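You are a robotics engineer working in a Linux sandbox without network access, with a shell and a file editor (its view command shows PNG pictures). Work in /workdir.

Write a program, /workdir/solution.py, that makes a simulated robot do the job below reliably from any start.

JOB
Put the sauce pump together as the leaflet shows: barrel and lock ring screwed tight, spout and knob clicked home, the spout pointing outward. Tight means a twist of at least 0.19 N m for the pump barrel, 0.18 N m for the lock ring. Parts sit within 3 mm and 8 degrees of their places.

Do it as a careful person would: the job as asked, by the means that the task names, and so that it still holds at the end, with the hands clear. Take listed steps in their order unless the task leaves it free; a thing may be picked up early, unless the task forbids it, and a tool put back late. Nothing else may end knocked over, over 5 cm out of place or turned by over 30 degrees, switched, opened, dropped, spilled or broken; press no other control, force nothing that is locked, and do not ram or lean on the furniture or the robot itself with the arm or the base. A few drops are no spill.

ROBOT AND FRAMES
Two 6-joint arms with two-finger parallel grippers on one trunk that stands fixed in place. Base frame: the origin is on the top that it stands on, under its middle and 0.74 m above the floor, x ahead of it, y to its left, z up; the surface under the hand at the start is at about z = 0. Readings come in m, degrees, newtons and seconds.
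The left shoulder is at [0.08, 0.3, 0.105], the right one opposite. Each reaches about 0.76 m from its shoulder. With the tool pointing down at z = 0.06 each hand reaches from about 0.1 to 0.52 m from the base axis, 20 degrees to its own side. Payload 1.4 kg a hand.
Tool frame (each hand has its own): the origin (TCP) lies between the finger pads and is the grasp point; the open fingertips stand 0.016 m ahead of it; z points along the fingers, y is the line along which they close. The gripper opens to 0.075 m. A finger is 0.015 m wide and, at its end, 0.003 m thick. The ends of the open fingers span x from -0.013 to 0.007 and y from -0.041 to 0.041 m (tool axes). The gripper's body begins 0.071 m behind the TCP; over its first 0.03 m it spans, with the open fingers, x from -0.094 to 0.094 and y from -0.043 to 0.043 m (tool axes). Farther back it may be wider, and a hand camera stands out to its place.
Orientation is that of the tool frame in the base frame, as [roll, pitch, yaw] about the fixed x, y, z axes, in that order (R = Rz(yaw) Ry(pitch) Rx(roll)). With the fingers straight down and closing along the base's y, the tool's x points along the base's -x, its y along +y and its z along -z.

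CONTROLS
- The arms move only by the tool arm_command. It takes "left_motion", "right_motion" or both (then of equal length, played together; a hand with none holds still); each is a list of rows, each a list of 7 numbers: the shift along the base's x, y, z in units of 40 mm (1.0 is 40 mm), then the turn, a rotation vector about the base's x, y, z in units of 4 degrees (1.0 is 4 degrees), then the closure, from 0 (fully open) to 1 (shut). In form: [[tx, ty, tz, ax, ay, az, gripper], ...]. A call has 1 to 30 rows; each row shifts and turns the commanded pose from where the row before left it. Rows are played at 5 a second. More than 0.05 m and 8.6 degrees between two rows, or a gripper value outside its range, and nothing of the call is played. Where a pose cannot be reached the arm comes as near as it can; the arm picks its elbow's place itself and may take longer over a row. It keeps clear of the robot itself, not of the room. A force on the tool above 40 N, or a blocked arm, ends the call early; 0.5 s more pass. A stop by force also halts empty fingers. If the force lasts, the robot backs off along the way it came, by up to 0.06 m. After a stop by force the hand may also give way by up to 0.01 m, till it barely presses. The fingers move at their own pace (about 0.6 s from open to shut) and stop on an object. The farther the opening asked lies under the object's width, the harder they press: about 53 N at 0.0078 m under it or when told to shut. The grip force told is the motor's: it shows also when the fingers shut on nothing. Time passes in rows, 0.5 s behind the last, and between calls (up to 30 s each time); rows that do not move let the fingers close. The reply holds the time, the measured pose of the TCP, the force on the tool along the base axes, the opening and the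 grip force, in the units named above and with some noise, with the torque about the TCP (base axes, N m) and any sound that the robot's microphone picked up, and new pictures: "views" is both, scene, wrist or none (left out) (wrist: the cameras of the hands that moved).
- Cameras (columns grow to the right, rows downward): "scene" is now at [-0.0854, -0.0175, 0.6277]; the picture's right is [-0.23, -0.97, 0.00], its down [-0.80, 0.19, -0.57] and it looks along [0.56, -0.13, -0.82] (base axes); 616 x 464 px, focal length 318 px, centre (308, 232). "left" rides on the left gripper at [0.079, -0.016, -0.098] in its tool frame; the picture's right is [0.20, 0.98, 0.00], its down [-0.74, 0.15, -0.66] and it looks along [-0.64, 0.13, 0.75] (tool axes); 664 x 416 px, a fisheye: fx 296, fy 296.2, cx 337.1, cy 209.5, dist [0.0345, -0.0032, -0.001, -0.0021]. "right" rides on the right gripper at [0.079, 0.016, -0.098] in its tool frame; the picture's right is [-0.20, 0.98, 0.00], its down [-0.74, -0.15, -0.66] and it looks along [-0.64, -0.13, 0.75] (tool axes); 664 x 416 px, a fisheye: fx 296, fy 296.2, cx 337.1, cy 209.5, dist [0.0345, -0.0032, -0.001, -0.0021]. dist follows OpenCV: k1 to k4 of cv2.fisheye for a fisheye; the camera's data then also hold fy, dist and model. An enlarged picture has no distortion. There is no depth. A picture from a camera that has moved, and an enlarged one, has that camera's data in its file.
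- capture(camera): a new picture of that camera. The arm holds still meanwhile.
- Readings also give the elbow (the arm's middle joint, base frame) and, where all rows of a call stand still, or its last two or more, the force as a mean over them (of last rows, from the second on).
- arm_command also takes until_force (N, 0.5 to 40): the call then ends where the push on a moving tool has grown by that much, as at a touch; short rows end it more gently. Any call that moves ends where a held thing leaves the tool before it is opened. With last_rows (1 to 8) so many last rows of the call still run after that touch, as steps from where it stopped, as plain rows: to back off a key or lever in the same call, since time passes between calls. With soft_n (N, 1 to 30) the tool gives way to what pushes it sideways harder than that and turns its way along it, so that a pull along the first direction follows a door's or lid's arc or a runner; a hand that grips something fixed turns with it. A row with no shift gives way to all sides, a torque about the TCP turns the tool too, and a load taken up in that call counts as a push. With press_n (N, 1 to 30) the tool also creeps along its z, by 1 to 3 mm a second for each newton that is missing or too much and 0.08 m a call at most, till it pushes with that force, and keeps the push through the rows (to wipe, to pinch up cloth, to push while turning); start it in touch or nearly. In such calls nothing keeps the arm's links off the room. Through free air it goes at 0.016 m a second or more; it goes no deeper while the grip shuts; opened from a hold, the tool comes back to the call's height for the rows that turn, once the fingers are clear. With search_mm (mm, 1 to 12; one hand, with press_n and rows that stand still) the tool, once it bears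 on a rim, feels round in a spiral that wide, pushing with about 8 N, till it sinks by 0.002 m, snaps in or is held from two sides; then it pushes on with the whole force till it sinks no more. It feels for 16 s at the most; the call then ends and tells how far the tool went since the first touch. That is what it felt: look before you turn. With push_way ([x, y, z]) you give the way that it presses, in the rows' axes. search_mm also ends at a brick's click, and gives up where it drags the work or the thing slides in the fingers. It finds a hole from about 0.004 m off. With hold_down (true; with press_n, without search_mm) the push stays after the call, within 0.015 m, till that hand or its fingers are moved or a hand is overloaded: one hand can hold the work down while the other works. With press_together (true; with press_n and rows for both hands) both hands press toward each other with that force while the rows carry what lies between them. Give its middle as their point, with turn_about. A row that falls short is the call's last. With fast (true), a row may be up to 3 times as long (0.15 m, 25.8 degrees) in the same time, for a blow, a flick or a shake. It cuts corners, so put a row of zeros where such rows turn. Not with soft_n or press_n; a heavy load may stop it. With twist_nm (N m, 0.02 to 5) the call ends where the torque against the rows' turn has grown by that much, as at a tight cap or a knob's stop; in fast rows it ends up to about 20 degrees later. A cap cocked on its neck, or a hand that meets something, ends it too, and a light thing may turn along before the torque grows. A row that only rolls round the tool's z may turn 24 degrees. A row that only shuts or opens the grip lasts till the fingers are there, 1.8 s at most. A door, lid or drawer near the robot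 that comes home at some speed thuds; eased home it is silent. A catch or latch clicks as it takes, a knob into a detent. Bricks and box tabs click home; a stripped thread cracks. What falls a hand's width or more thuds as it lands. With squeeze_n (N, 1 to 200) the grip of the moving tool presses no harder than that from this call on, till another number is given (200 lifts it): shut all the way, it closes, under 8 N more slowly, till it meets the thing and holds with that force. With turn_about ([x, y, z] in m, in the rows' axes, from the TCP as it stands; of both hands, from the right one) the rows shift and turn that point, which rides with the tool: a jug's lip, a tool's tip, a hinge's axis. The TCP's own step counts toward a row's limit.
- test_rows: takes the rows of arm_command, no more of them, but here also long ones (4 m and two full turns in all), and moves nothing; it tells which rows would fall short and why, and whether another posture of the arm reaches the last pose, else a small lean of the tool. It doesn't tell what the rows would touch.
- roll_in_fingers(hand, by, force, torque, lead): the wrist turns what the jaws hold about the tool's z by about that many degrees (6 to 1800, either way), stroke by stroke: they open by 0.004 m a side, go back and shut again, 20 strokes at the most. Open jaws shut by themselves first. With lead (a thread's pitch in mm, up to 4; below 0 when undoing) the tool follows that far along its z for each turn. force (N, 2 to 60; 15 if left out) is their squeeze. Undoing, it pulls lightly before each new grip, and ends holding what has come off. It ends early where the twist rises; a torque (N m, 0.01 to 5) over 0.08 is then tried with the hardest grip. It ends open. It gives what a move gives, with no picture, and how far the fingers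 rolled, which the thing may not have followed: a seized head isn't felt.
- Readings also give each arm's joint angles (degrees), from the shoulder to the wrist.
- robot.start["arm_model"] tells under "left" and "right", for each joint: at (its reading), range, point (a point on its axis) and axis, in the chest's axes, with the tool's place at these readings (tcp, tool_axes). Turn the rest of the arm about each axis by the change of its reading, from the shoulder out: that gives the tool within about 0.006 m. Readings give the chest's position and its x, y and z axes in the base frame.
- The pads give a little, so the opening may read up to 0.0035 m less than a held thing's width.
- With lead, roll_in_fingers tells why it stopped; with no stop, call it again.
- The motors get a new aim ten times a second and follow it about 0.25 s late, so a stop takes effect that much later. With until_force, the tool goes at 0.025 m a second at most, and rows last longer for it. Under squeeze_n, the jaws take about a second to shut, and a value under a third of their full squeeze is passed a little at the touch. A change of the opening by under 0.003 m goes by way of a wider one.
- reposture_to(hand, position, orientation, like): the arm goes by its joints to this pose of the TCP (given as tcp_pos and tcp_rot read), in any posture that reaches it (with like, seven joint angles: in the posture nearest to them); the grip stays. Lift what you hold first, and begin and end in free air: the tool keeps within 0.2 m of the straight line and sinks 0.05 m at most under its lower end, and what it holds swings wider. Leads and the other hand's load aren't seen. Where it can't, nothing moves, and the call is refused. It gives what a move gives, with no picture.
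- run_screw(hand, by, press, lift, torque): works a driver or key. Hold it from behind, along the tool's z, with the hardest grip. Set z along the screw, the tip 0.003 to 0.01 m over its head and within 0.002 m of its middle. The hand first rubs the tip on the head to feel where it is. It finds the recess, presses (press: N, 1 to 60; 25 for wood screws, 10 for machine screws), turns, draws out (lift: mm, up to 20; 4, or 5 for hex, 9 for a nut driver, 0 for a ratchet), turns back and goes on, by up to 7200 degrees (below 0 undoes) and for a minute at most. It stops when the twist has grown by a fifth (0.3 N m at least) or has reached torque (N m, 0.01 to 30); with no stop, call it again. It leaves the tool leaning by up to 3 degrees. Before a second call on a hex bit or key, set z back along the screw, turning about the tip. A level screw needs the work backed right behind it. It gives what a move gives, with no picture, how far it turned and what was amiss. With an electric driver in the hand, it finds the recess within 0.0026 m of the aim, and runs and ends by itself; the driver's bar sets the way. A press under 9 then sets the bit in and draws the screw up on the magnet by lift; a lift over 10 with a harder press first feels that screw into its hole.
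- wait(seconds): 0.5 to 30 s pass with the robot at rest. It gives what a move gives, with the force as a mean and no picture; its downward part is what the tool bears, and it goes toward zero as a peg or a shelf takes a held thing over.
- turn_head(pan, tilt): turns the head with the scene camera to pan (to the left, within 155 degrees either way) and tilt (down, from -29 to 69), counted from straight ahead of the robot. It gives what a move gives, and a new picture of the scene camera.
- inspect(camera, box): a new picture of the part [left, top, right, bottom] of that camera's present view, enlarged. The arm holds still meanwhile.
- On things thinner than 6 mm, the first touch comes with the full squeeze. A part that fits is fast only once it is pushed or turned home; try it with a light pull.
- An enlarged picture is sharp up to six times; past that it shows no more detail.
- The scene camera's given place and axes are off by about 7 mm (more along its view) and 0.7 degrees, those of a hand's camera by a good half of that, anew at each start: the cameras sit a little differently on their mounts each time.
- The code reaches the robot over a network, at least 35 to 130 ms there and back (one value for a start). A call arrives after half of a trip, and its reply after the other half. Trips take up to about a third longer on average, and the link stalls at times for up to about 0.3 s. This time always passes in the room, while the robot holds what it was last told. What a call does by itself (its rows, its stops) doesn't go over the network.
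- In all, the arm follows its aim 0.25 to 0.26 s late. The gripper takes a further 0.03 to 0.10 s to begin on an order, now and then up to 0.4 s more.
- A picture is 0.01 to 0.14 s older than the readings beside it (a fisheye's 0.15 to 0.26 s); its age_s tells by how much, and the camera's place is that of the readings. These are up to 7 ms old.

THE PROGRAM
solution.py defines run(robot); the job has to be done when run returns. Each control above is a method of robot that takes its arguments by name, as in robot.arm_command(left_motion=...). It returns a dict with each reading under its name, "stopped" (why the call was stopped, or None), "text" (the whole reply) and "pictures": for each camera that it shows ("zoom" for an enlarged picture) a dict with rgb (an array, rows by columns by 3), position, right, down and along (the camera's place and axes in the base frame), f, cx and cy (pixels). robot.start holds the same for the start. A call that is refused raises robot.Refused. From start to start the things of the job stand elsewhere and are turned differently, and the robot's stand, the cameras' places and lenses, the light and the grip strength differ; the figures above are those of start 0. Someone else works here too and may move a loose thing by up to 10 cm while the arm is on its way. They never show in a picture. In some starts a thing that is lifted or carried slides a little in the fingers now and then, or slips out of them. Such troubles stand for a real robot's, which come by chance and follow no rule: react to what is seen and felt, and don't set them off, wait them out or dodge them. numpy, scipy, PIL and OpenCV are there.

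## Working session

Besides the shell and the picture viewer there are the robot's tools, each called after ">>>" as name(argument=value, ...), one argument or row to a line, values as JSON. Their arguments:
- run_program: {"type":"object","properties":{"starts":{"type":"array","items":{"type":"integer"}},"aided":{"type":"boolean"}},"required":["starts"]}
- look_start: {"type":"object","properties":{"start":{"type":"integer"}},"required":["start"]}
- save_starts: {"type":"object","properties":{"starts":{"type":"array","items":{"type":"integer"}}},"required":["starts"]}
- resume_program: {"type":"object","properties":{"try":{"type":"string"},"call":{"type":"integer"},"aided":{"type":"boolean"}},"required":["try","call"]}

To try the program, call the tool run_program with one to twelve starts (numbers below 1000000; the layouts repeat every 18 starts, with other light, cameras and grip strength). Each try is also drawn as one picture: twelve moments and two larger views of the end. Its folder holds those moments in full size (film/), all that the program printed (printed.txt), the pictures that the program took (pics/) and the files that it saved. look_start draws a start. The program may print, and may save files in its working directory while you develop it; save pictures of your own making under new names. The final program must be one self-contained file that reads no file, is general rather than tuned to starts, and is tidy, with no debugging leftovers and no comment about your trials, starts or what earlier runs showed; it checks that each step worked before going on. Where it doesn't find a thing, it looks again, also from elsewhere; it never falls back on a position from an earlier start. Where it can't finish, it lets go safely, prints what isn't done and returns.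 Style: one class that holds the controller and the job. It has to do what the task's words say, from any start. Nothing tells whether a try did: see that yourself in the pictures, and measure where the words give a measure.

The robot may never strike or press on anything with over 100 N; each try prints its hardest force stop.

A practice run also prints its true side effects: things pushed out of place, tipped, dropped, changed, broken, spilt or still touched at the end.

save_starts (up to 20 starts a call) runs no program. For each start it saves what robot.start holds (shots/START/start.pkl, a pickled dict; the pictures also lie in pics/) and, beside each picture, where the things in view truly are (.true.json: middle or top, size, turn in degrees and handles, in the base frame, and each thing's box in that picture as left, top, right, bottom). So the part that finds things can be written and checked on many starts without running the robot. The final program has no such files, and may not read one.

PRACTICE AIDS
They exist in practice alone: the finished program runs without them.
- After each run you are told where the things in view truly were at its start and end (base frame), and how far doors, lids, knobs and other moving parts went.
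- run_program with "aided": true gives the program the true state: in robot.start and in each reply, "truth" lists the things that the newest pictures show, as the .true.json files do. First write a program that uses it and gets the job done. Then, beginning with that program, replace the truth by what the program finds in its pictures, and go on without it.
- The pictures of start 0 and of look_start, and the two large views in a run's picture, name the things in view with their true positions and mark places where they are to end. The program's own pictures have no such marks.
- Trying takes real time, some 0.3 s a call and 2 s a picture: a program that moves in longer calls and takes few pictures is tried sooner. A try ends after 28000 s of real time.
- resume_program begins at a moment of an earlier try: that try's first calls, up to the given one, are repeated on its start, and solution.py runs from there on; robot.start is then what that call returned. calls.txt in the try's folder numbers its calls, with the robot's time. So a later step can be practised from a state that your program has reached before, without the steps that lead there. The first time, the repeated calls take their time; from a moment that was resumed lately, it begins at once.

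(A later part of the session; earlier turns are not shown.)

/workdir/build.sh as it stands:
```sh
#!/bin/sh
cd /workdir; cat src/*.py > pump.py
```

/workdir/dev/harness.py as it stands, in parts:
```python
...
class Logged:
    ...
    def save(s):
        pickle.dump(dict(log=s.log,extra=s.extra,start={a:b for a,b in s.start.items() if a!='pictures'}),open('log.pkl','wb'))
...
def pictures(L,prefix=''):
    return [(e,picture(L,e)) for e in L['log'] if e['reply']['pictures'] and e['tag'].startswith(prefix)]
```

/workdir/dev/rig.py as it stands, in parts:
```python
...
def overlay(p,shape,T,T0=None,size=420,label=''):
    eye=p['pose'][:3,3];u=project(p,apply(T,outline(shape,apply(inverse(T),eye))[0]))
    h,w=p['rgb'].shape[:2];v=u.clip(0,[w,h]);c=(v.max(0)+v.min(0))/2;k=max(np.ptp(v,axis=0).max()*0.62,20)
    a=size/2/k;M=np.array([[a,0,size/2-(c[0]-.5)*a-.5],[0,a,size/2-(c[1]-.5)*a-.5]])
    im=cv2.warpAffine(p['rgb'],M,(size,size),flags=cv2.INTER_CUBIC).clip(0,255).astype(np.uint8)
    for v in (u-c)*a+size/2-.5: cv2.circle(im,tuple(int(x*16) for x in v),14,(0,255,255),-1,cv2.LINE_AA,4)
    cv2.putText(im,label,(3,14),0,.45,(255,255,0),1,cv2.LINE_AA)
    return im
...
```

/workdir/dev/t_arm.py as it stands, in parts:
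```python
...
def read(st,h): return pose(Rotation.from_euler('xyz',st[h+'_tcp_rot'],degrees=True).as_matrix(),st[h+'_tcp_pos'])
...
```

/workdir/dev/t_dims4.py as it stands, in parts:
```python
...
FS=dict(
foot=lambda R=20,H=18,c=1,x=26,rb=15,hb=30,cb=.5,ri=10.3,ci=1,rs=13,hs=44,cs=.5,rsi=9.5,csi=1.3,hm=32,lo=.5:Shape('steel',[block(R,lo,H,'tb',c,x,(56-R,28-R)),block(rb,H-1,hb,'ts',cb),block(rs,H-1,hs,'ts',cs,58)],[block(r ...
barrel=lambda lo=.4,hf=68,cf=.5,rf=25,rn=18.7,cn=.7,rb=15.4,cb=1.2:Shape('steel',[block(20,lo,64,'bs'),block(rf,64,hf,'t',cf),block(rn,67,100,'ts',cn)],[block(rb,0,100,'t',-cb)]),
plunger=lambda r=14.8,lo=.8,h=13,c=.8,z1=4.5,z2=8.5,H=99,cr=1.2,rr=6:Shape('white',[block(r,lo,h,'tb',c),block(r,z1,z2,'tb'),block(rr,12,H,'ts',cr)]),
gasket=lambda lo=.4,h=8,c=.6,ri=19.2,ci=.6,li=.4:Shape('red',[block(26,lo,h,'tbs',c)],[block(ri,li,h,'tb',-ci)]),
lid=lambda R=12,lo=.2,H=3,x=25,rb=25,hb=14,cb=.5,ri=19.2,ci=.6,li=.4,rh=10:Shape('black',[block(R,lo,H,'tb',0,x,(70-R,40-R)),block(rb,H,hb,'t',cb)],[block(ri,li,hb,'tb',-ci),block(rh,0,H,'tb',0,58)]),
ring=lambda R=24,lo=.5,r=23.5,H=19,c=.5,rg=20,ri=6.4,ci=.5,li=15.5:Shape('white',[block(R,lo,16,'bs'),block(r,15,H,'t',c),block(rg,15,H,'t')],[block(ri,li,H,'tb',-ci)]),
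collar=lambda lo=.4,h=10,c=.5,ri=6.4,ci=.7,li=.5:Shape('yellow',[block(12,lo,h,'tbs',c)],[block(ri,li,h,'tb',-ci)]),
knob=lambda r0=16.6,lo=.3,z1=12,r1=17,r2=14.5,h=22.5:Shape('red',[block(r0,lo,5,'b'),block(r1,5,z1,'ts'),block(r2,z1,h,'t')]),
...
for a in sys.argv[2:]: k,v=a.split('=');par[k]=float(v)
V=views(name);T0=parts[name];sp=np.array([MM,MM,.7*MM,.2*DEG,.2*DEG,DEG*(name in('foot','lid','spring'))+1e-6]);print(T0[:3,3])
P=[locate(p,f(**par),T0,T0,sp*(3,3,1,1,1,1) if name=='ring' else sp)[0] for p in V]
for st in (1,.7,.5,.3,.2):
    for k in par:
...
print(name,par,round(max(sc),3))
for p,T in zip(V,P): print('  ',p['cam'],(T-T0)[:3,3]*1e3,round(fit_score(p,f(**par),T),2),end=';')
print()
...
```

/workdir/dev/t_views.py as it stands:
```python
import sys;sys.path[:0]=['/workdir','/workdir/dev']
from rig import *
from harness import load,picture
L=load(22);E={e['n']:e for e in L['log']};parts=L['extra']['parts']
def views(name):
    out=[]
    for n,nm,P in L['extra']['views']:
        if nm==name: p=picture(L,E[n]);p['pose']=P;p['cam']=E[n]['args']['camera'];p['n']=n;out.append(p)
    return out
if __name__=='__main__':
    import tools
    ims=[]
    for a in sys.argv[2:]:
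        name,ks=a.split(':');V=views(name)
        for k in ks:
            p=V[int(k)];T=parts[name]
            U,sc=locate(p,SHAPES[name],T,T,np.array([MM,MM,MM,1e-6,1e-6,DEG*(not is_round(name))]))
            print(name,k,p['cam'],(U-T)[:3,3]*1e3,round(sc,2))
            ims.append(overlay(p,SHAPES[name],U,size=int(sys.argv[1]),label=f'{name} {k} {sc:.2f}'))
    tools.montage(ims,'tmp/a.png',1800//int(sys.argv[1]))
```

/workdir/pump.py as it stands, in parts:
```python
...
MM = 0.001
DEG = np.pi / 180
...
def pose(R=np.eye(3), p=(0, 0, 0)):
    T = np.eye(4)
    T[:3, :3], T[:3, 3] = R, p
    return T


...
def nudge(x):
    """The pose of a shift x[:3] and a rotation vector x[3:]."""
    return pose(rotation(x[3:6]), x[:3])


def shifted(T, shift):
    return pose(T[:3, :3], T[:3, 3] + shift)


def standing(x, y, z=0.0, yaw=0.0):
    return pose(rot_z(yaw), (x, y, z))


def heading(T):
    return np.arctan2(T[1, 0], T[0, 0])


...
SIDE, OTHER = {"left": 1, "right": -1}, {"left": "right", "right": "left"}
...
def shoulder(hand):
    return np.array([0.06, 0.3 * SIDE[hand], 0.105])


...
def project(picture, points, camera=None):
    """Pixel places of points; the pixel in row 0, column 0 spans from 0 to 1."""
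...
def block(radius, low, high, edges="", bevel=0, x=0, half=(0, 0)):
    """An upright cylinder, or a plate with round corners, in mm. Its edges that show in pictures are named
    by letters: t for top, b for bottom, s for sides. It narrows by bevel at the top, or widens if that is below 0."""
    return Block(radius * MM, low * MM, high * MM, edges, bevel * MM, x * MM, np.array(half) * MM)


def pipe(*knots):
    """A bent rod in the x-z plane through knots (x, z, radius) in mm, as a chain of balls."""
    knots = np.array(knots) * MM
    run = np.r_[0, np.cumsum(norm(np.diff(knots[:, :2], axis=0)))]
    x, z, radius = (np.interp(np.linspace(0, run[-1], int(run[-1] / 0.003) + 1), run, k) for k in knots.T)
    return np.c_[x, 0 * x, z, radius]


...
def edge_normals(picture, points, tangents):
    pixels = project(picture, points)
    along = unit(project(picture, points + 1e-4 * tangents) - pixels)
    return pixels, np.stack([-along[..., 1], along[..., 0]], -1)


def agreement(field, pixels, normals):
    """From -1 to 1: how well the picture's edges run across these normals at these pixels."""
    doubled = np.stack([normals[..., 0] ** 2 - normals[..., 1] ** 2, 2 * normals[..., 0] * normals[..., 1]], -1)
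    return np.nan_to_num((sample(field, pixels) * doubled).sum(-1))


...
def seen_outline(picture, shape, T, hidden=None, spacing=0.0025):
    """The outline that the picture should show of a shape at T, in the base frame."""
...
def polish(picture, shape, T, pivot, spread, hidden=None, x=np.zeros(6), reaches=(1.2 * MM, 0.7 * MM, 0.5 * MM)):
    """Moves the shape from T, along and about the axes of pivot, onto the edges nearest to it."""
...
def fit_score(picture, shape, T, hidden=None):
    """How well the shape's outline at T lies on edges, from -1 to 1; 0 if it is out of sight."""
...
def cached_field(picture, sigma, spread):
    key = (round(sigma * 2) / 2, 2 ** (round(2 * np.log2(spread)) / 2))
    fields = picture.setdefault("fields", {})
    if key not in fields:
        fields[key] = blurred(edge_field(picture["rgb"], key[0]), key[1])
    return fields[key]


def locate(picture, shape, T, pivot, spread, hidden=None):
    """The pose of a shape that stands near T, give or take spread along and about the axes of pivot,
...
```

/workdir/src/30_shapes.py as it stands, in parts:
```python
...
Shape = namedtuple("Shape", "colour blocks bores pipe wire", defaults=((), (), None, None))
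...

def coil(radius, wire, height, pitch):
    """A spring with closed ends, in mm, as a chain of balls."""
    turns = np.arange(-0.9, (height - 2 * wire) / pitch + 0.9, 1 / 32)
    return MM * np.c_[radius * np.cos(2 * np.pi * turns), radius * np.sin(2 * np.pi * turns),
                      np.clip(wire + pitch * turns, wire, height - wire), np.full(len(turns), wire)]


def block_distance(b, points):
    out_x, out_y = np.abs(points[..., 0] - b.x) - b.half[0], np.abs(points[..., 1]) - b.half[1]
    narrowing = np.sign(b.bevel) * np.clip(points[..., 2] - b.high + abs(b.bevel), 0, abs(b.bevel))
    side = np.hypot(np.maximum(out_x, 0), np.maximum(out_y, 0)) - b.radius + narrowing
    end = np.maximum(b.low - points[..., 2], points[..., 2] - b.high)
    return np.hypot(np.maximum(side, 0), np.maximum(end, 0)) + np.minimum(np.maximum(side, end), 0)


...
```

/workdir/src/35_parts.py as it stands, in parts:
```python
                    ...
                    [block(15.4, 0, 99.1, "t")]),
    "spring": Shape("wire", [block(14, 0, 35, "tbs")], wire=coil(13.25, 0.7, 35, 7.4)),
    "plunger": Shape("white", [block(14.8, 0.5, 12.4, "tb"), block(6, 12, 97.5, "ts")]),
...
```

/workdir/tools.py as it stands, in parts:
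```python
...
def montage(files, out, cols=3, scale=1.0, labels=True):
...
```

```bash
cd /workdir
python3 - <<'EOF'
s=open('dev/t_dims4.py').read()
s=s.replace("V=views(name);","V=[p for p in views(name) if p['n']!=179];").replace("sp=np.array([MM,MM,.7*MM,.2*DEG,.2*DEG,","sp=np.array([MM,MM,1e-6,1e-6,1e-6,")
s=s.replace("barrel=lambda lo","barrel=lambda r=20,H=100,lo").replace("block(20,lo,64,'bs')","block(r,lo,64,'bs')").replace("67,100,'ts',cn)],[block(rb,0,100,","67,H,'ts',cn)],[block(rb,0,H,")
s=s.replace("gasket=lambda lo","gasket=lambda r=26,lo").replace("block(26,lo","block(r,lo").replace("collar=lambda lo","collar=lambda r=12,lo").replace("block(12,lo,h","block(r,lo,h").replace("ri=6.4,ci=.7,li=.5","ri=6.4,ci=.7,li=0")
s=s.replace("foot=lambda R=20,H=18","foot=lambda a=56,b=28,R=20,H=18").replace("(56-R,28-R)","(a-R,b-R)").replace(",hm=32,lo=.5",",lo=1").replace("lid=lambda R","lid=lambda a=70,b=40,R").replace("(70-R,40-R)","(a-R,b-R)")
s=s.replace("""for p,T in zip(V,P): print('  ',p['cam'],(T-T0)[:3,3]*1e3,round(fit_score(p,f(**par),T),2),end=';')""","""for p,T in zip(V,P): print('  ',p['cam'],(T-T0)[:2,3]*1e3,'z %.2f'%(1e3*polish(p,f(**par),T,T,sp+(0,0,MM,0,0,0))[2]),round(fit_score(p,f(**par),T),2),end=';')""")
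s=s.replace("for st in (1,.7,.5,.3,.2):","for st in (.7,.5,.4,.3,.2,.15):")
open('dev/t_dims4.py','w').write(s)
EOF
(for n in foot plunger lid collar spring; do python3 dev/t_dims4.py $n; done > tmp/o1.txt 2>&1 &  for n in barrel gasket ring knob; do python3 dev/t_dims4.py $n; done > tmp/o2.txt 2>&1; wait); cat tmp/o1.txt tmp/o2.txt
```

```text
[ 0.18  0.04 -0.  ]
foot {'a': 55.79, 'b': 27.83, 'R': 20.0, 'H': 18.27, 'c': 0.83, 'x': 25.92, 'rb': 15.0, 'hb': 29.85, 'cb': 0.37, 'ri': 10.34, 'ci': 1.13, 'rs': 13.0, 'hs': 43.6, 'cs': 0.34, 'rsi': 9.32, 'csi': 1.55, 'lo': 2.87} 0.674
   scene [0.44 0.23] z 0.81 0.73;   left [ 1.1  -0.58] z 0.11 0.69;   left [ 0.49 -0.24] z 0.13 0.75;   left [0.02 0.49] z -0.05 0.76;   left [-0.74 -0.16] z -0.15 0.73;   right [-0.5   1.03] z 0.39 0.74;   right [-1.1  -0.63] z 0.05 0.7;   right [-0.11 -0.38] z 0.33 0.71;   right [ 0.44 -0.59] z -0.19 0.76;
[ 0.25 -0.06 -0.  ]
plunger {'r': 14.93, 'lo': 2.01, 'h': 13.27, 'c': 0.15, 'z1': 5.4, 'z2': 8.94, 'H': 98.65, 'cr': 1.15, 'rr': 5.98} 0.741
   scene [0.54 0.45] z 1.75 0.78;   left [-0.54  0.49] z -0.08 0.81;   left [-0.73 -0.26] z -0.22 0.79;   right [0.65 0.48] z 0.80 0.8;   right [-1.37 -0.21] z 0.52 0.78;   right [ 0.07 -0.21] z 0.37 0.81;   right [-0.77 -1.64] z 0.24 0.77;
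[ 0.43  0.06 -0.  ]
lid {'a': 70.01, 'b': 40.0, 'R': 12.1, 'lo': -0.4, 'H': 2.71, 'x': 25.0, 'rb': 25.1, 'hb': 12.95, 'cb': 0.15, 'ri': 18.91, 'ci': 0.15, 'li': -0.1, 'rh': 9.69} 0.766
   scene [1.4  0.69] z 0.26 0.89;   left [ 0.28 -0.52] z 0.08 0.76;   left [0.13 0.74] z -0.51 0.79;   left [-0.83  0.19] z -0.35 0.84;   right [ 1.08 -0.05] z 0.27 0.79;   right [-0.2  -1.15] z 0.10 0.84;
[ 0.41 -0.24 -0.  ]
collar {'r': 11.98, 'lo': 0.43, 'h': 10.0, 'c': 0.42, 'ri': 6.35, 'ci': 0.83, 'li': -2.25} 0.817
   scene [1.15 0.44] z -0.05 0.89;   right [1.25 0.71] z 0.17 0.88;   right [-0.58  1.3 ] z -0.06 0.91;   right [-0.23  0.7 ] z -0.07 0.9;   right [-1.87  0.07] z -0.07 0.87;
[ 0.17 -0.19 -0.  ]
spring {'r': 13.0, 'w': 0.9, 'h': 36.33, 'p': 7.4} 0.47
   scene [ 0.89 -0.41] z -1.06 0.51;   left [-2.43  1.72] z -0.07 0.54;   left [-0.85  2.06] z -0.12 0.55;   right [0.07 0.7 ] z -1.05 0.5;   right [-0.07 -1.01] z 0.66 0.51;
[ 0.28  0.14 -0.  ]
barrel {'r': 19.77, 'H': 99.72, 'lo': 0.1, 'hf': 67.91, 'cf': 0.43, 'rf': 24.9, 'rn': 18.53, 'cn': 0.48, 'rb': 15.29, 'cb': 1.23} 0.655
   scene [0.89 0.68] z 1.01 0.74;   left [1.09 0.37] z -0.05 0.71;   left [0.5  0.76] z 0.12 0.73;   left [-0.2   0.51] z -0.08 0.71;   left [-0.76 -0.19] z 0.12 0.74;   right [-0.22 -2.45] z -0.37 0.69;
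[ 0.32  0.   -0.  ]
gasket {'r': 25.82, 'lo': 0.18, 'h': 7.83, 'c': 0.36, 'ri': 18.87, 'ci': 0.76, 'li': 0.68} 0.806
   scene [0.65 0.48] z 2.90 0.9;   left [-0.34 -0.56] z -0.02 0.9;   left [-0.02  0.91] z -0.35 0.89;   left [-0.59  0.11] z -0.05 0.9;   left [-2.   -0.19] z -0.53 0.87;   right [0.41 0.51] z 0.32 0.88;   right [-1.99  0.41] z 0.57 0.86;   right [-0.27 -0.1 ] z 0.40 0.9;
[ 0.52 -0.27 -0.  ]
ring {'R': 24.64, 'lo': 2.35, 'r': 23.36, 'H': 18.88, 'c': 0.43, 'rg': 19.33, 'ri': 6.5, 'ci': 0.15, 'li': 14.7} 0.584
   scene [1.17 1.06] z 2.64 0.64;   right [-0.3   1.75] z -0.08 0.68;   right [-1.88  1.4 ] z -0.04 0.69;
[ 0.27 -0.35 -0.  ]
knob {'r0': 16.77, 'lo': 0.86, 'z1': 11.55, 'r1': 16.84, 'r2': 14.35, 'h': 21.73} 0.662
   scene [0.77 0.66] z -0.05 0.77;   right [2.06 1.06] z 0.04 0.76;   right [-0.78  1.21] z -0.27 0.73;   right [ 0.33 -0.31] z 0.04 0.76;
```

```bash
cd /workdir; rm -f tmp/a.png; python3 - <<'EOF'
from PIL import Image
a=Image.open('tmp/d_spring.png');b=Image.open('tmp/d_ring.png')
M=Image.new('RGB',(1800,1800));M.paste(a,(0,0));M.paste(b,(0,1200));M.resize((1500,1500),Image.LANCZOS).save('tmp/a.png')
EOF
```

```text
(no output)
```

View /workdir/tmp/a.png

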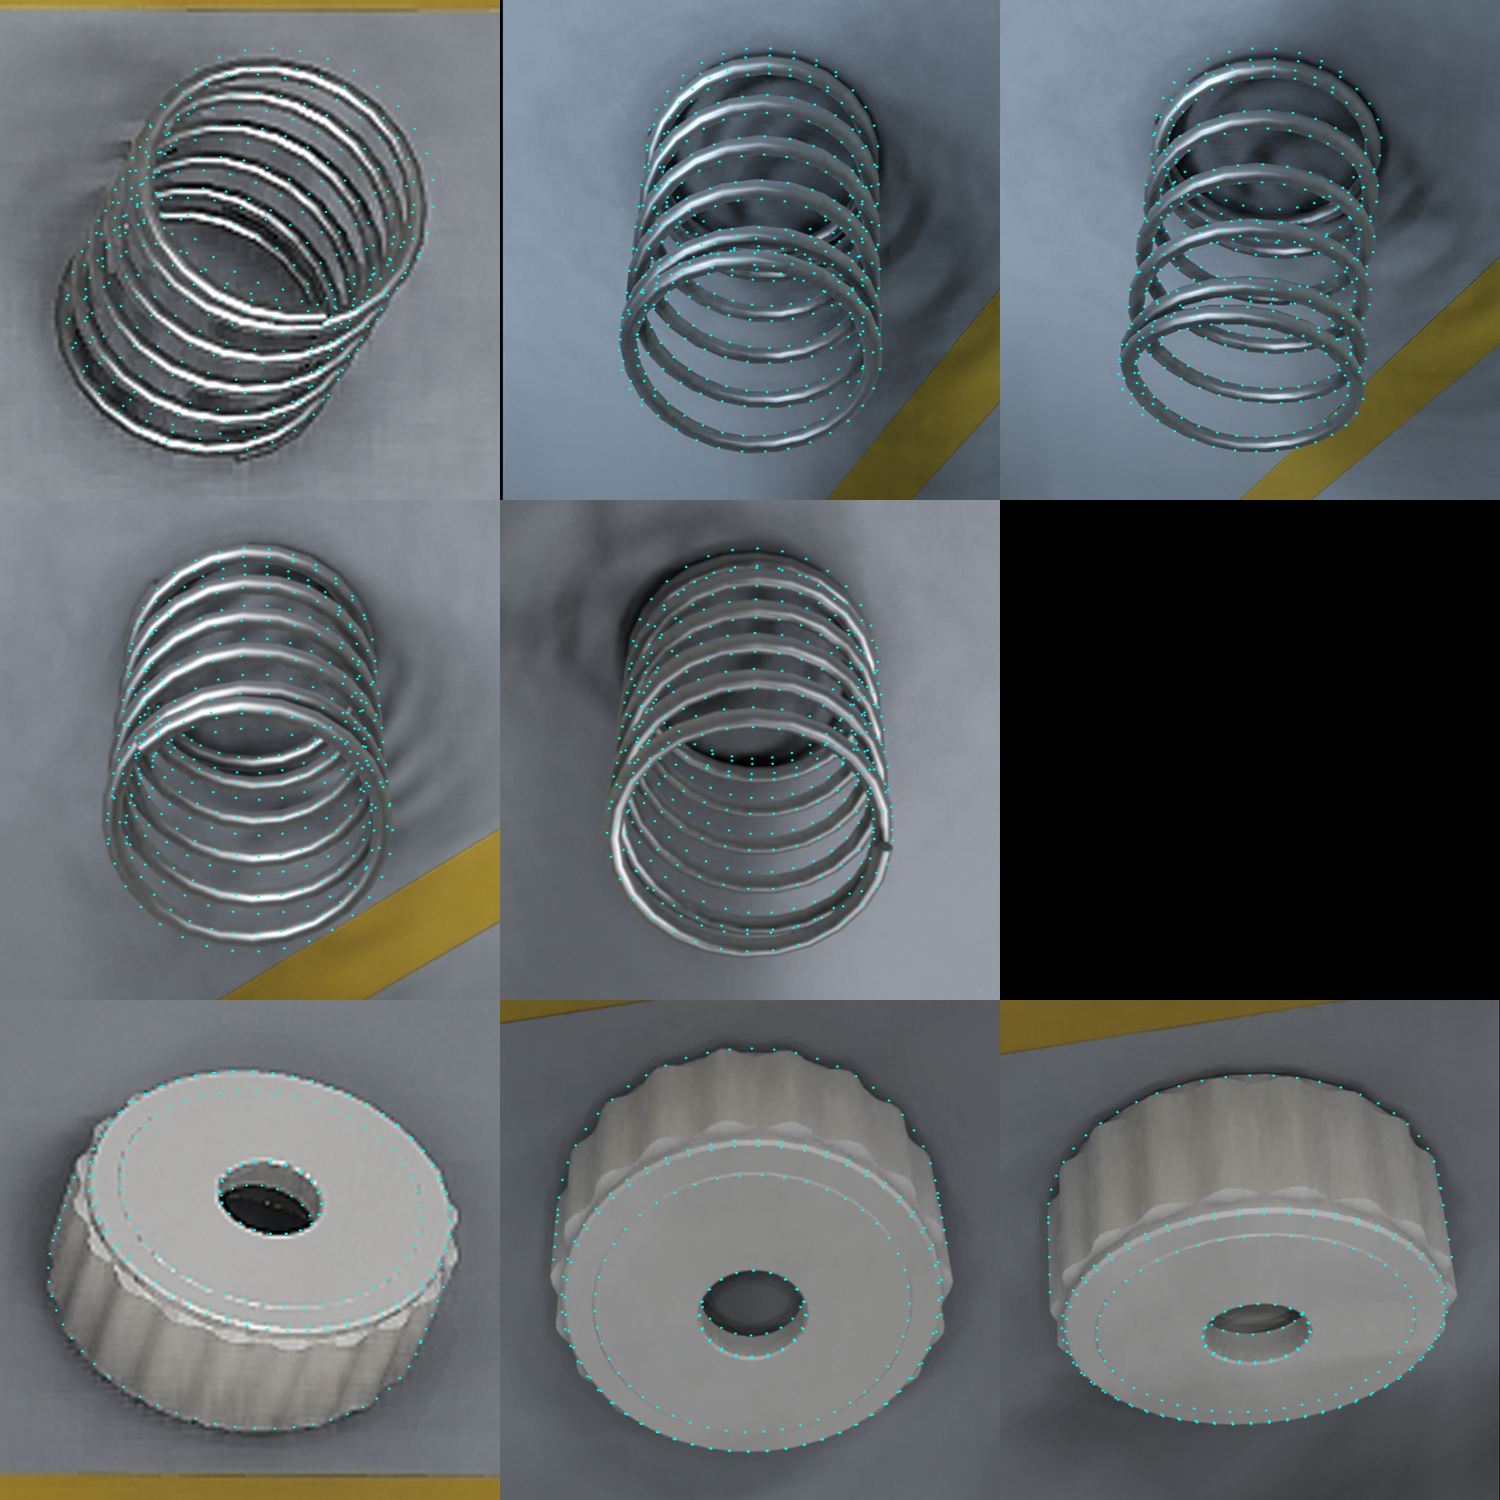

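```bash
cd /workdir; python3 - <<'EOF'
s=open('src/30_shapes.py').read()
a=s.index('def coil(');b=s.index('def block_distance')
s=s[:a]+'''def coil(radius, wire, turns, heights):
    """A spring whose wire passes these heights after these turns, in mm, as a chain of balls."""
    along = np.arange(turns[0], turns[-1], 1 / 32)
    return MM * np.c_[radius * np.cos(2 * np.pi * along), radius * np.sin(2 * np.pi * along),
                      np.interp(along, turns, heights), np.full(len(along), wire)]


'''+s[b:]
open('src/30_shapes.py','w').write(s)
s=open('src/35_parts.py').read()
s=s.replace('coil(13.25, 0.7, 35, 7.4)','coil(13, 0.9, (-0.75, 0, 4.2, 4.95), (0.9, 2.3, 33.7, 35.1))')
open('src/35_parts.py','w').write(s)
EOF
sh build.sh; cat > dev/t_spring.py <<'EOF'
import sys;sys.path[:0]=['/workdir','/workdir/dev']
from t_views import *
import inspect,tools
f=lambda r=13,w=.9,e=.75,n=4.2,z0=.9,z1=2.3,z2=33.7,z3=35.1,e2=.75:Shape('wire',[block(14,0,35,'tbs')],wire=coil(r,w,(-e,0,n,n+e2),(z0,z1,z2,z3)))
par={k:v.default for k,v in inspect.signature(f).parameters.items()}
def strength(p,sh,T):
    pts,tan=seen_outline(p,sh,T,None,.0015);px,n=edge_normals(p,pts,tan)
    return agreement(cached_field(p,1.5,1.5),px,n)
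V=views('spring');T0=parts['spring'];sp=np.array([MM,MM,1e-6,1e-6,1e-6,1e-6])
best=[]
for yaw in range(-180,180,20):
    T=T0@standing(0,0,0,yaw*DEG);R=[locate(p,f(),T,T,sp*.7) for p in V[1:]];best.append((np.mean([r[1] for r in R]),yaw));print(yaw,np.round([r[1] for r in R],2),np.round([(r[0]-T)[:2,3]*1e3 for r in R],1).ravel())
yaw=max(best)[1]*DEG;T1=T0@standing(0,0,0,yaw)
P=[locate(p,f(),T1,T1,sp*.7)[0] for p in V]
for st in (1,.7,.5,.4,.3,.2,.15):
    for k in par:
        c=par[k]+np.linspace(-1,1,7)*st*(.3 if k in('e','n','e2','w') else 1)
        sc=[np.mean(np.concatenate([strength(p,f(**{**par,k:v}),T) for p,T in zip(V[1:],P[1:])])) for v in c];par[k]=round(float(c[np.argmax(sc)]),2)
    c=np.linspace(-30,30,9)*st*DEG;sc=[np.mean(np.concatenate([strength(p,f(**par),T@standing(0,0,0,v)) for p,T in zip(V[1:],P[1:])])) for v in c]
    P=[T@standing(0,0,0,c[np.argmax(sc)]) for T in P];P=[T@nudge(polish(p,f(**par),T,T,sp,None,reaches=(.5*MM,.3*MM))) for p,T in zip(P and V,P)]
    print(par,max(sc),heading(P[0])/DEG,np.round([(T-T0)[:2,3]*1e3 for T in P],1).ravel())
tools.montage([overlay(p,f(**par),T,size=600) for p,T in zip(V,P)][:6],f'tmp/a.png',3)
EOF
rm -f tmp/a.png; python3 dev/t_spring.py
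```

```text
-180 [0.42 0.42 0.49 0.51] [-1.7 -0.2 -0.2 -0.4  0.  -0.2 -0.4 -0. ]
-160 [0.41 0.39 0.53 0.48] [-2.  -0.2 -0.1 -1.   1.  -0.4  0.6 -1.3]
-140 [0.42 0.38 0.52 0.47] [-1.6 -0.9  0.1 -1.4  0.7 -0.6  0.  -0.9]
-120 [0.4  0.33 0.48 0.48] [-1.5 -0.5  0.2 -1.4  0.5  0.3 -0.  -0.8]
-100 [0.4  0.31 0.51 0.47] [-1.7 -1.1  0.8 -0.8 -1.   1.2  0.1 -0.5]
-80 [0.37 0.26 0.49 0.48] [-1.  -1.  -0.2  0.7  0.4  0.2 -0.  -0.2]
-60 [0.33 0.3  0.49 0.49] [-1.  -0.4 -0.1 -1.4  0.6  0.4 -0.2 -0.6]
-40 [0.34 0.31 0.55 0.5 ] [-0.4 -0.6 -0.5  1.8 -1.   0.8  0.4 -0.2]
-20 [0.35 0.24 0.53 0.47] [-2.   0.7 -0.6 -1.9 -0.6  1.  -0.1 -0.1]
0 [0.35 0.3  0.53 0.49] [-1.9  1.5 -0.   1.7 -0.4  0.8 -0.3  0. ]
20 [0.37 0.42 0.52 0.45] [-2.3  0.2 -1.3  3.2 -0.2  0.6 -0.   0.6]
40 [0.34 0.44 0.5  0.51] [-1.5  1.1 -1.   2.7 -0.3  0.3 -0.  -1.4]
60 [0.47 0.49 0.48 0.5 ] [-2.5  1.9 -1.   2.4 -0.1  0.7  0.3  0.9]
80 [0.5  0.5  0.49 0.5 ] [-2.4  1.6 -0.9  2.   0.2  0.5 -0.4 -1.2]
100 [0.48 0.52 0.46 0.51] [-2.3  1.4 -0.7  1.5  0.2 -0.4 -0.1 -0.8]
120 [0.38 0.5  0.52 0.51] [-1.1  0.5 -0.5  1.   0.4  0.4 -0.1 -0.6]
140 [0.48 0.45 0.55 0.45] [-2.1  0.8 -0.3  0.3  0.3 -0.   0.6  0.1]
160 [0.45 0.44 0.55 0.44] [-1.9  0.4 -0.3  0.1  0.7 -0.   0.7 -0.1]
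{'r': 13.0, 'w': 0.9, 'e': 0.55, 'n': 4.2, 'z0': 1.9, 'z1': 2.3, 'z2': 33.7, 'z3': 35.43, 'e2': 0.45} 0.4819679474595319 129.75765570331532 [ 0.8 -0.7 -2.4  1.6 -0.8  1.9  0.1  0.6 -0.4 -1.1]
{'r': 13.0, 'w': 0.9, 'e': 0.55, 'n': 4.2, 'z0': 2.13, 'z1': 2.53, 'z2': 33.7, 'z3': 36.13, 'e2': 0.38} 0.4972564039536088 129.7576557033531 [ 0.8 -0.7 -2.4  1.6 -0.8  1.9  0.1  0.6 -0.3 -1. ]
{'r': 13.0, 'w': 0.9, 'e': 0.55, 'n': 4.2, 'z0': 2.13, 'z1': 2.7, 'z2': 33.53, 'z3': 36.3, 'e2': 0.38} 0.5013726569323782 129.7576557033546 [ 0.8 -0.8 -2.4  1.6 -0.8  1.9  0.1  0.6 -0.2 -1. ]
{'r': 13.0, 'w': 0.9, 'e': 0.59, 'n': 4.2, 'z0': 2.0, 'z1': 2.7, 'z2': 33.53, 'z3': 36.17, 'e2': 0.38} 0.5035748991281978 129.7576557033166 [ 0.8 -0.8 -2.4  1.6 -0.8  1.9  0.1  0.7 -0.1 -0.9]
{'r': 13.0, 'w': 0.9, 'e': 0.59, 'n': 4.2, 'z0': 1.7, 'z1': 2.7, 'z2': 33.53, 'z3': 36.17, 'e2': 0.38} 0.5049759580516747 129.75765570323986 [ 0.9 -0.8 -2.4  1.6 -0.8  1.9  0.1  0.7 -0.1 -0.9]
{'r': 13.0, 'w': 0.9, 'e': 0.59, 'n': 4.2, 'z0': 1.5, 'z1': 2.7, 'z2': 33.53, 'z3': 36.17, 'e2': 0.38} 0.5054442737149034 129.7576557031505 [ 0.8 -0.8 -2.4  1.6 -0.8  1.9  0.1  0.7 -0.1 -0.9]
{'r': 13.05, 'w': 0.89, 'e': 0.56, 'n': 4.2, 'z0': 1.35, 'z1': 2.75, 'z2': 33.58, 'z3': 36.12, 'e2': 0.38} 0.510772599318729 130.88265570318416 [ 0.9 -0.9 -2.4  1.6 -0.8  1.9  0.1  0.7 -0.  -0.9]
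```

```bash
cd /workdir; cat > dev/t_spring.py <<'EOF'
import sys;sys.path[:0]=['/workdir','/workdir/dev']
from t_views import *
import inspect,tools
f=lambda r=13,w=.9,e=.5,n=4.2,z0=.9,z1=2.3,z2=33.7,z3=35.1,e2=.5:Shape('wire',[block(14,0,35,'tbs')],wire=coil(r,w,(-e,0,n,n+e2),(z0,z1,z2,z3)))
par={k:v.default for k,v in inspect.signature(f).parameters.items()}
V=views('spring');T0=parts['spring']
G=np.array([(x,y,0) for x in np.arange(-2.4,2.5,.3) for y in np.arange(-2.4,2.5,.3)])*MM
def table(p,sh,T):
    pts,tan=seen_outline(p,sh,T);px,n=edge_normals(p,pts,tan)
    return agreement(cached_field(p,1.5,2),project(p,pts[None]+G[:,None]),n).mean(1)
res=[]
for n in np.arange(3.6,5.6,.125):
    b=max((np.mean([table(p,f(n=n),T0@standing(0,0,0,y*DEG)).max() for p in V[1:]]),y) for y in range(0,360,20));res.append((b[0],n,b[1]));print(round(n,2),round(b[0],3),b[1],end='; ')
_,par['n'],y=max(res);y*=DEG
for st in (1,.7,.5,.4,.3,.2,.15):
    for k in par:
        c=par[k]+np.linspace(-1,1,5)*st*(.25 if k in('e','n','e2','w') else 1)
        sc=[np.mean([table(p,f(**{**par,k:v}),T0@standing(0,0,0,y)).max() for p in V[1:]]) for v in c];par[k]=round(float(c[np.argmax(sc)]),2)
    c=y+np.linspace(-30,30,7)*st*DEG;y=c[np.argmax([np.mean([table(p,f(**par),T0@standing(0,0,0,v)).max() for p in V[1:]]) for v in c])]
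T1=T0@standing(0,0,0,y);P=[shifted(T1,G[table(p,f(**par),T1).argmax()]) for p in V]
print('\n',par,max(sc),heading(T1)/DEG,np.round([(T-T0)[:2,3]*1e3 for T in P],1).ravel())
tools.montage([overlay(p,f(**par),T,size=600) for p,T in zip(V,P)][1:4],f'tmp/a.png',3)
EOF
rm -f tmp/a.png; python3 dev/t_spring.py
```

```text
3.6 0.417 260; 3.72 0.424 260; 3.85 0.429 220; 3.98 0.443 160; 4.1 0.452 140; 4.22 0.466 80; 4.35 0.46 60; 4.47 0.427 20; 4.6 0.4 60; 4.72 0.392 40; 4.85 0.386 260; 4.97 0.384 180; 5.1 0.389 180; 5.22 0.384 180; 5.35 0.382 220; 5.48 0.379 220; 
 {'r': 13.25, 'w': 0.3, 'e': 0.11, 'n': 4.25, 'z0': -0.05, 'z1': 2.43, 'z2': 33.8, 'z3': 36.33, 'e2': 0.43} 0.5487962495517084 122.25765570349488 [-0.6 -0.3 -2.4  0.9 -0.9  0.9 -0.9  1.2 -0.3  0. ]
```

View /workdir/tmp/a.png

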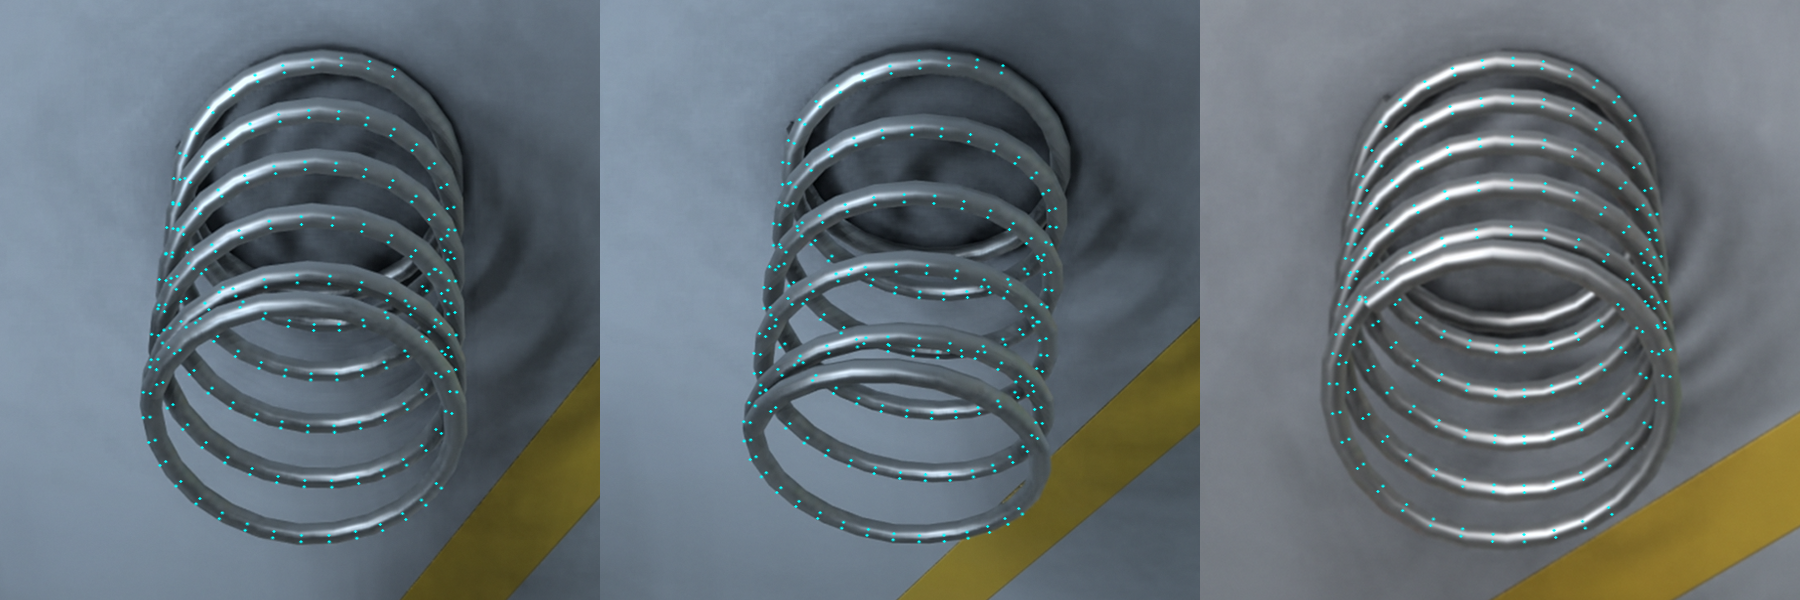

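```bash
cd /workdir; cat > src/35_parts.py <<'EOF'


# Each part stands on z = 0 with its main axis through the origin. The sizes are those of the edges
# that show in pictures.
COLLAR = Shape("yellow", [block(12, 0.4, 10, "tbs", 0.4)], [block(6.35, 0.3, 10, "tb", -0.8)])
SHAPES = {
    "foot": Shape("steel", [block(19.9, 2.6, 18.2, "tb", 0.85, 26, (35.9, 7.95)), block(15, 17, 29.9, "ts", 0.4),
                            block(13, 17, 43.7, "ts", 0.35, 58)],
                  [block(10.35, 18, 29.9, "t", -1.1), block(9.35, 18, 43.7, "t", -1.5, 58)]),
    "large ball": Shape("steel", pipe=pipe((0, 9.5, 9.5))),
    "small ball": Shape("steel", pipe=pipe((0, 6.5, 6.5))),
    "barrel": Shape("steel", [block(19.8, 0.2, 64, "bs"), block(24.9, 64, 67.9, "t", 0.4), block(18.5, 67, 99.8, "ts", 0.5)],
                    [block(15.3, 0, 99.8, "t", -1.2)]),
    "spring": Shape("wire", [block(14, 0, 35.5, "tbs")], wire=coil(13.15, 0.7, (-0.9, 0, 4.22, 5.1), (0.9, 2.45, 33.7, 35.3))),
    "plunger": Shape("white", [block(14.9, 1.5, 13.1, "tb"), block(14.9, 5.3, 8.8, "tb"), block(6, 12, 98.7, "ts", 1.15)]),
    "gasket": Shape("red", [block(25.85, 0.2, 7.85, "tbs", 0.35)], [block(18.9, 0.6, 7.85, "tb", -0.75)]),
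    "lid": Shape("black", [block(12, 0, 2.9, "tb", 0, 25, (58, 28)), block(25.1, 2, 13.2, "t")],
                 [block(18.95, 0, 13.2, "tb"), block(9.7, 0, 2.9, "tb", 0, 58)]),
    "ring": Shape("white", [block(24.6, 2.2, 16, "bs"), block(23.4, 0, 18.9, "t", 0.4), block(19.35, 15, 18.9, "t")],
                  [block(6.5, 14.8, 18.9, "tb"), block(18.8, 0, 13.8)]),
    "collar": COLLAR,
    "second collar": COLLAR,
    "knob": Shape("red", [block(16.8, 0.8, 5, "b"), block(16.85, 5, 11.6, "ts"), block(14.35, 11, 21.8, "t")]),
    "stand": Shape("green", [block(14, 5, 32.8, "ts"), block(6, 0, 5.8, "tb", 0, -52, (79, 24))],
                   [block(10.6, 5, 32.8, "t"), block(7, 4, 5.8, "t", 0, -112), block(4.9, 4, 5.8, "t", 0, -64)]),
    "spout": Shape("steel", [block(9, 0, 105, "bs")], pipe=pipe((0, 105, 9), (2.5, 114, 9), (13.8, 119.5, 9), (32.6, 119.4, 8.5),
                                                                (45.4, 116.8, 7.2), (52.3, 111.1, 6.7), (54.8, 102, 6.2))),
}
POST = Shape("black", [block(54, 0, 25), block(36, 25, 110), block(26, 110, 560)])
ARM_BASE = Shape("black", [block(5, 0, 6, half=(32, 96)), block(50, 0, 140)])
FIXTURES = [(POST, np.eye(4))] + [(ARM_BASE, standing(*shoulder(hand)[:2])) for hand in SIDE]
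EOF
sh build.sh; cat dev/t_find.py; time python3 dev/t_find.py 2>&1 | tail -40 | cut -c1-260
```

```text
import sys;sys.path[:0]=['/workdir','/workdir/dev']
from t_dims import *
OFF.update(foot=-.026,stand=-.0265,spout=-.0275);TRUE['second collar']='portion collar'
def scene(s):
    L=LL[s];whole=pictures(L,'scene')[0][1];whole['pose']=S[s][0];tiles=[p for e,p in pictures(L,'tile')]
    return whole,mosaic(whole,tiles)
def truths(s,name):
    return [standing(*t['centre'][:2],0,t['yaw']*DEG)@standing(OFF.get(name,0),0) for t in [e for e in LL[s]['log'] if e['tag']=='scene'][0]['reply']['truth'] if t['name']==TRUE[name]]
ORDER=['lid','stand','spout','barrel','foot','plunger','gasket','knob','ring','collar','second collar','spring','large ball','small ball']
if __name__=='__main__':
  for s in map(int,sys.argv[1:]):
    t0=time.time();w,p=scene(s);fr=S[s][1];solids=[];out=[];W={}
    walls=leaflet_walls(w,fr)
    spots=bench_spots(fr,walls)
    for name in ORDER:
        sh=SHAPES[name];tr=truths(s,name)
        if name=='spout':
            T=W['stand']@pose(rot_y(2*DEG),(-.001,0,.004));T,sc=locate(p,sh,T,T,np.array([.7e-3,.7e-3,3e-4,.01,.01,.1]),lambda q:distance_to(solids,q))
        else: T,sc=find_standing(p,sh,spots,solids)
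        if T is None: out.append(name[:7]+':none');continue
        e=min([norm((T-U)[:2,3]) for U in tr]+[9]);solids.append((sh,T));W[name]=T

        out.append(f"{name[:7]}:{sc:.2f}"+('' if e<.0012 else f'({e*1e3:.1f})' if e<.01 or 0 else f" ??{T[:2,3].round(3)}" if not tr or 'ball' in name and 0 else f' WRONG{T[:2,3].round(3)}{tr[0][:2,3].round(3)}'))
    print(s,' '.join(out),round(time.time()-t0),flush=True)
    im=p['rgb'].clip(0,255).astype(np.uint8)
    for u in np.vstack([project(p,walls)]+[project(p,seen_outline(p,SHAPES[n],T)[0]) for n,T in W.items()]): cv2.circle(im,(int(u[0]),int(u[1])),2,(0,255,255),-1)
    cv2.imwrite(f'/workdir/tmp/m{s}.png',im[...,::-1])
    pickle.dump((W,walls,fr),open(f'/workdir/tmp/world{s}.pkl','wb'))
real	0m0.746s
user	0m0.849s
sys	0m0.068s
```

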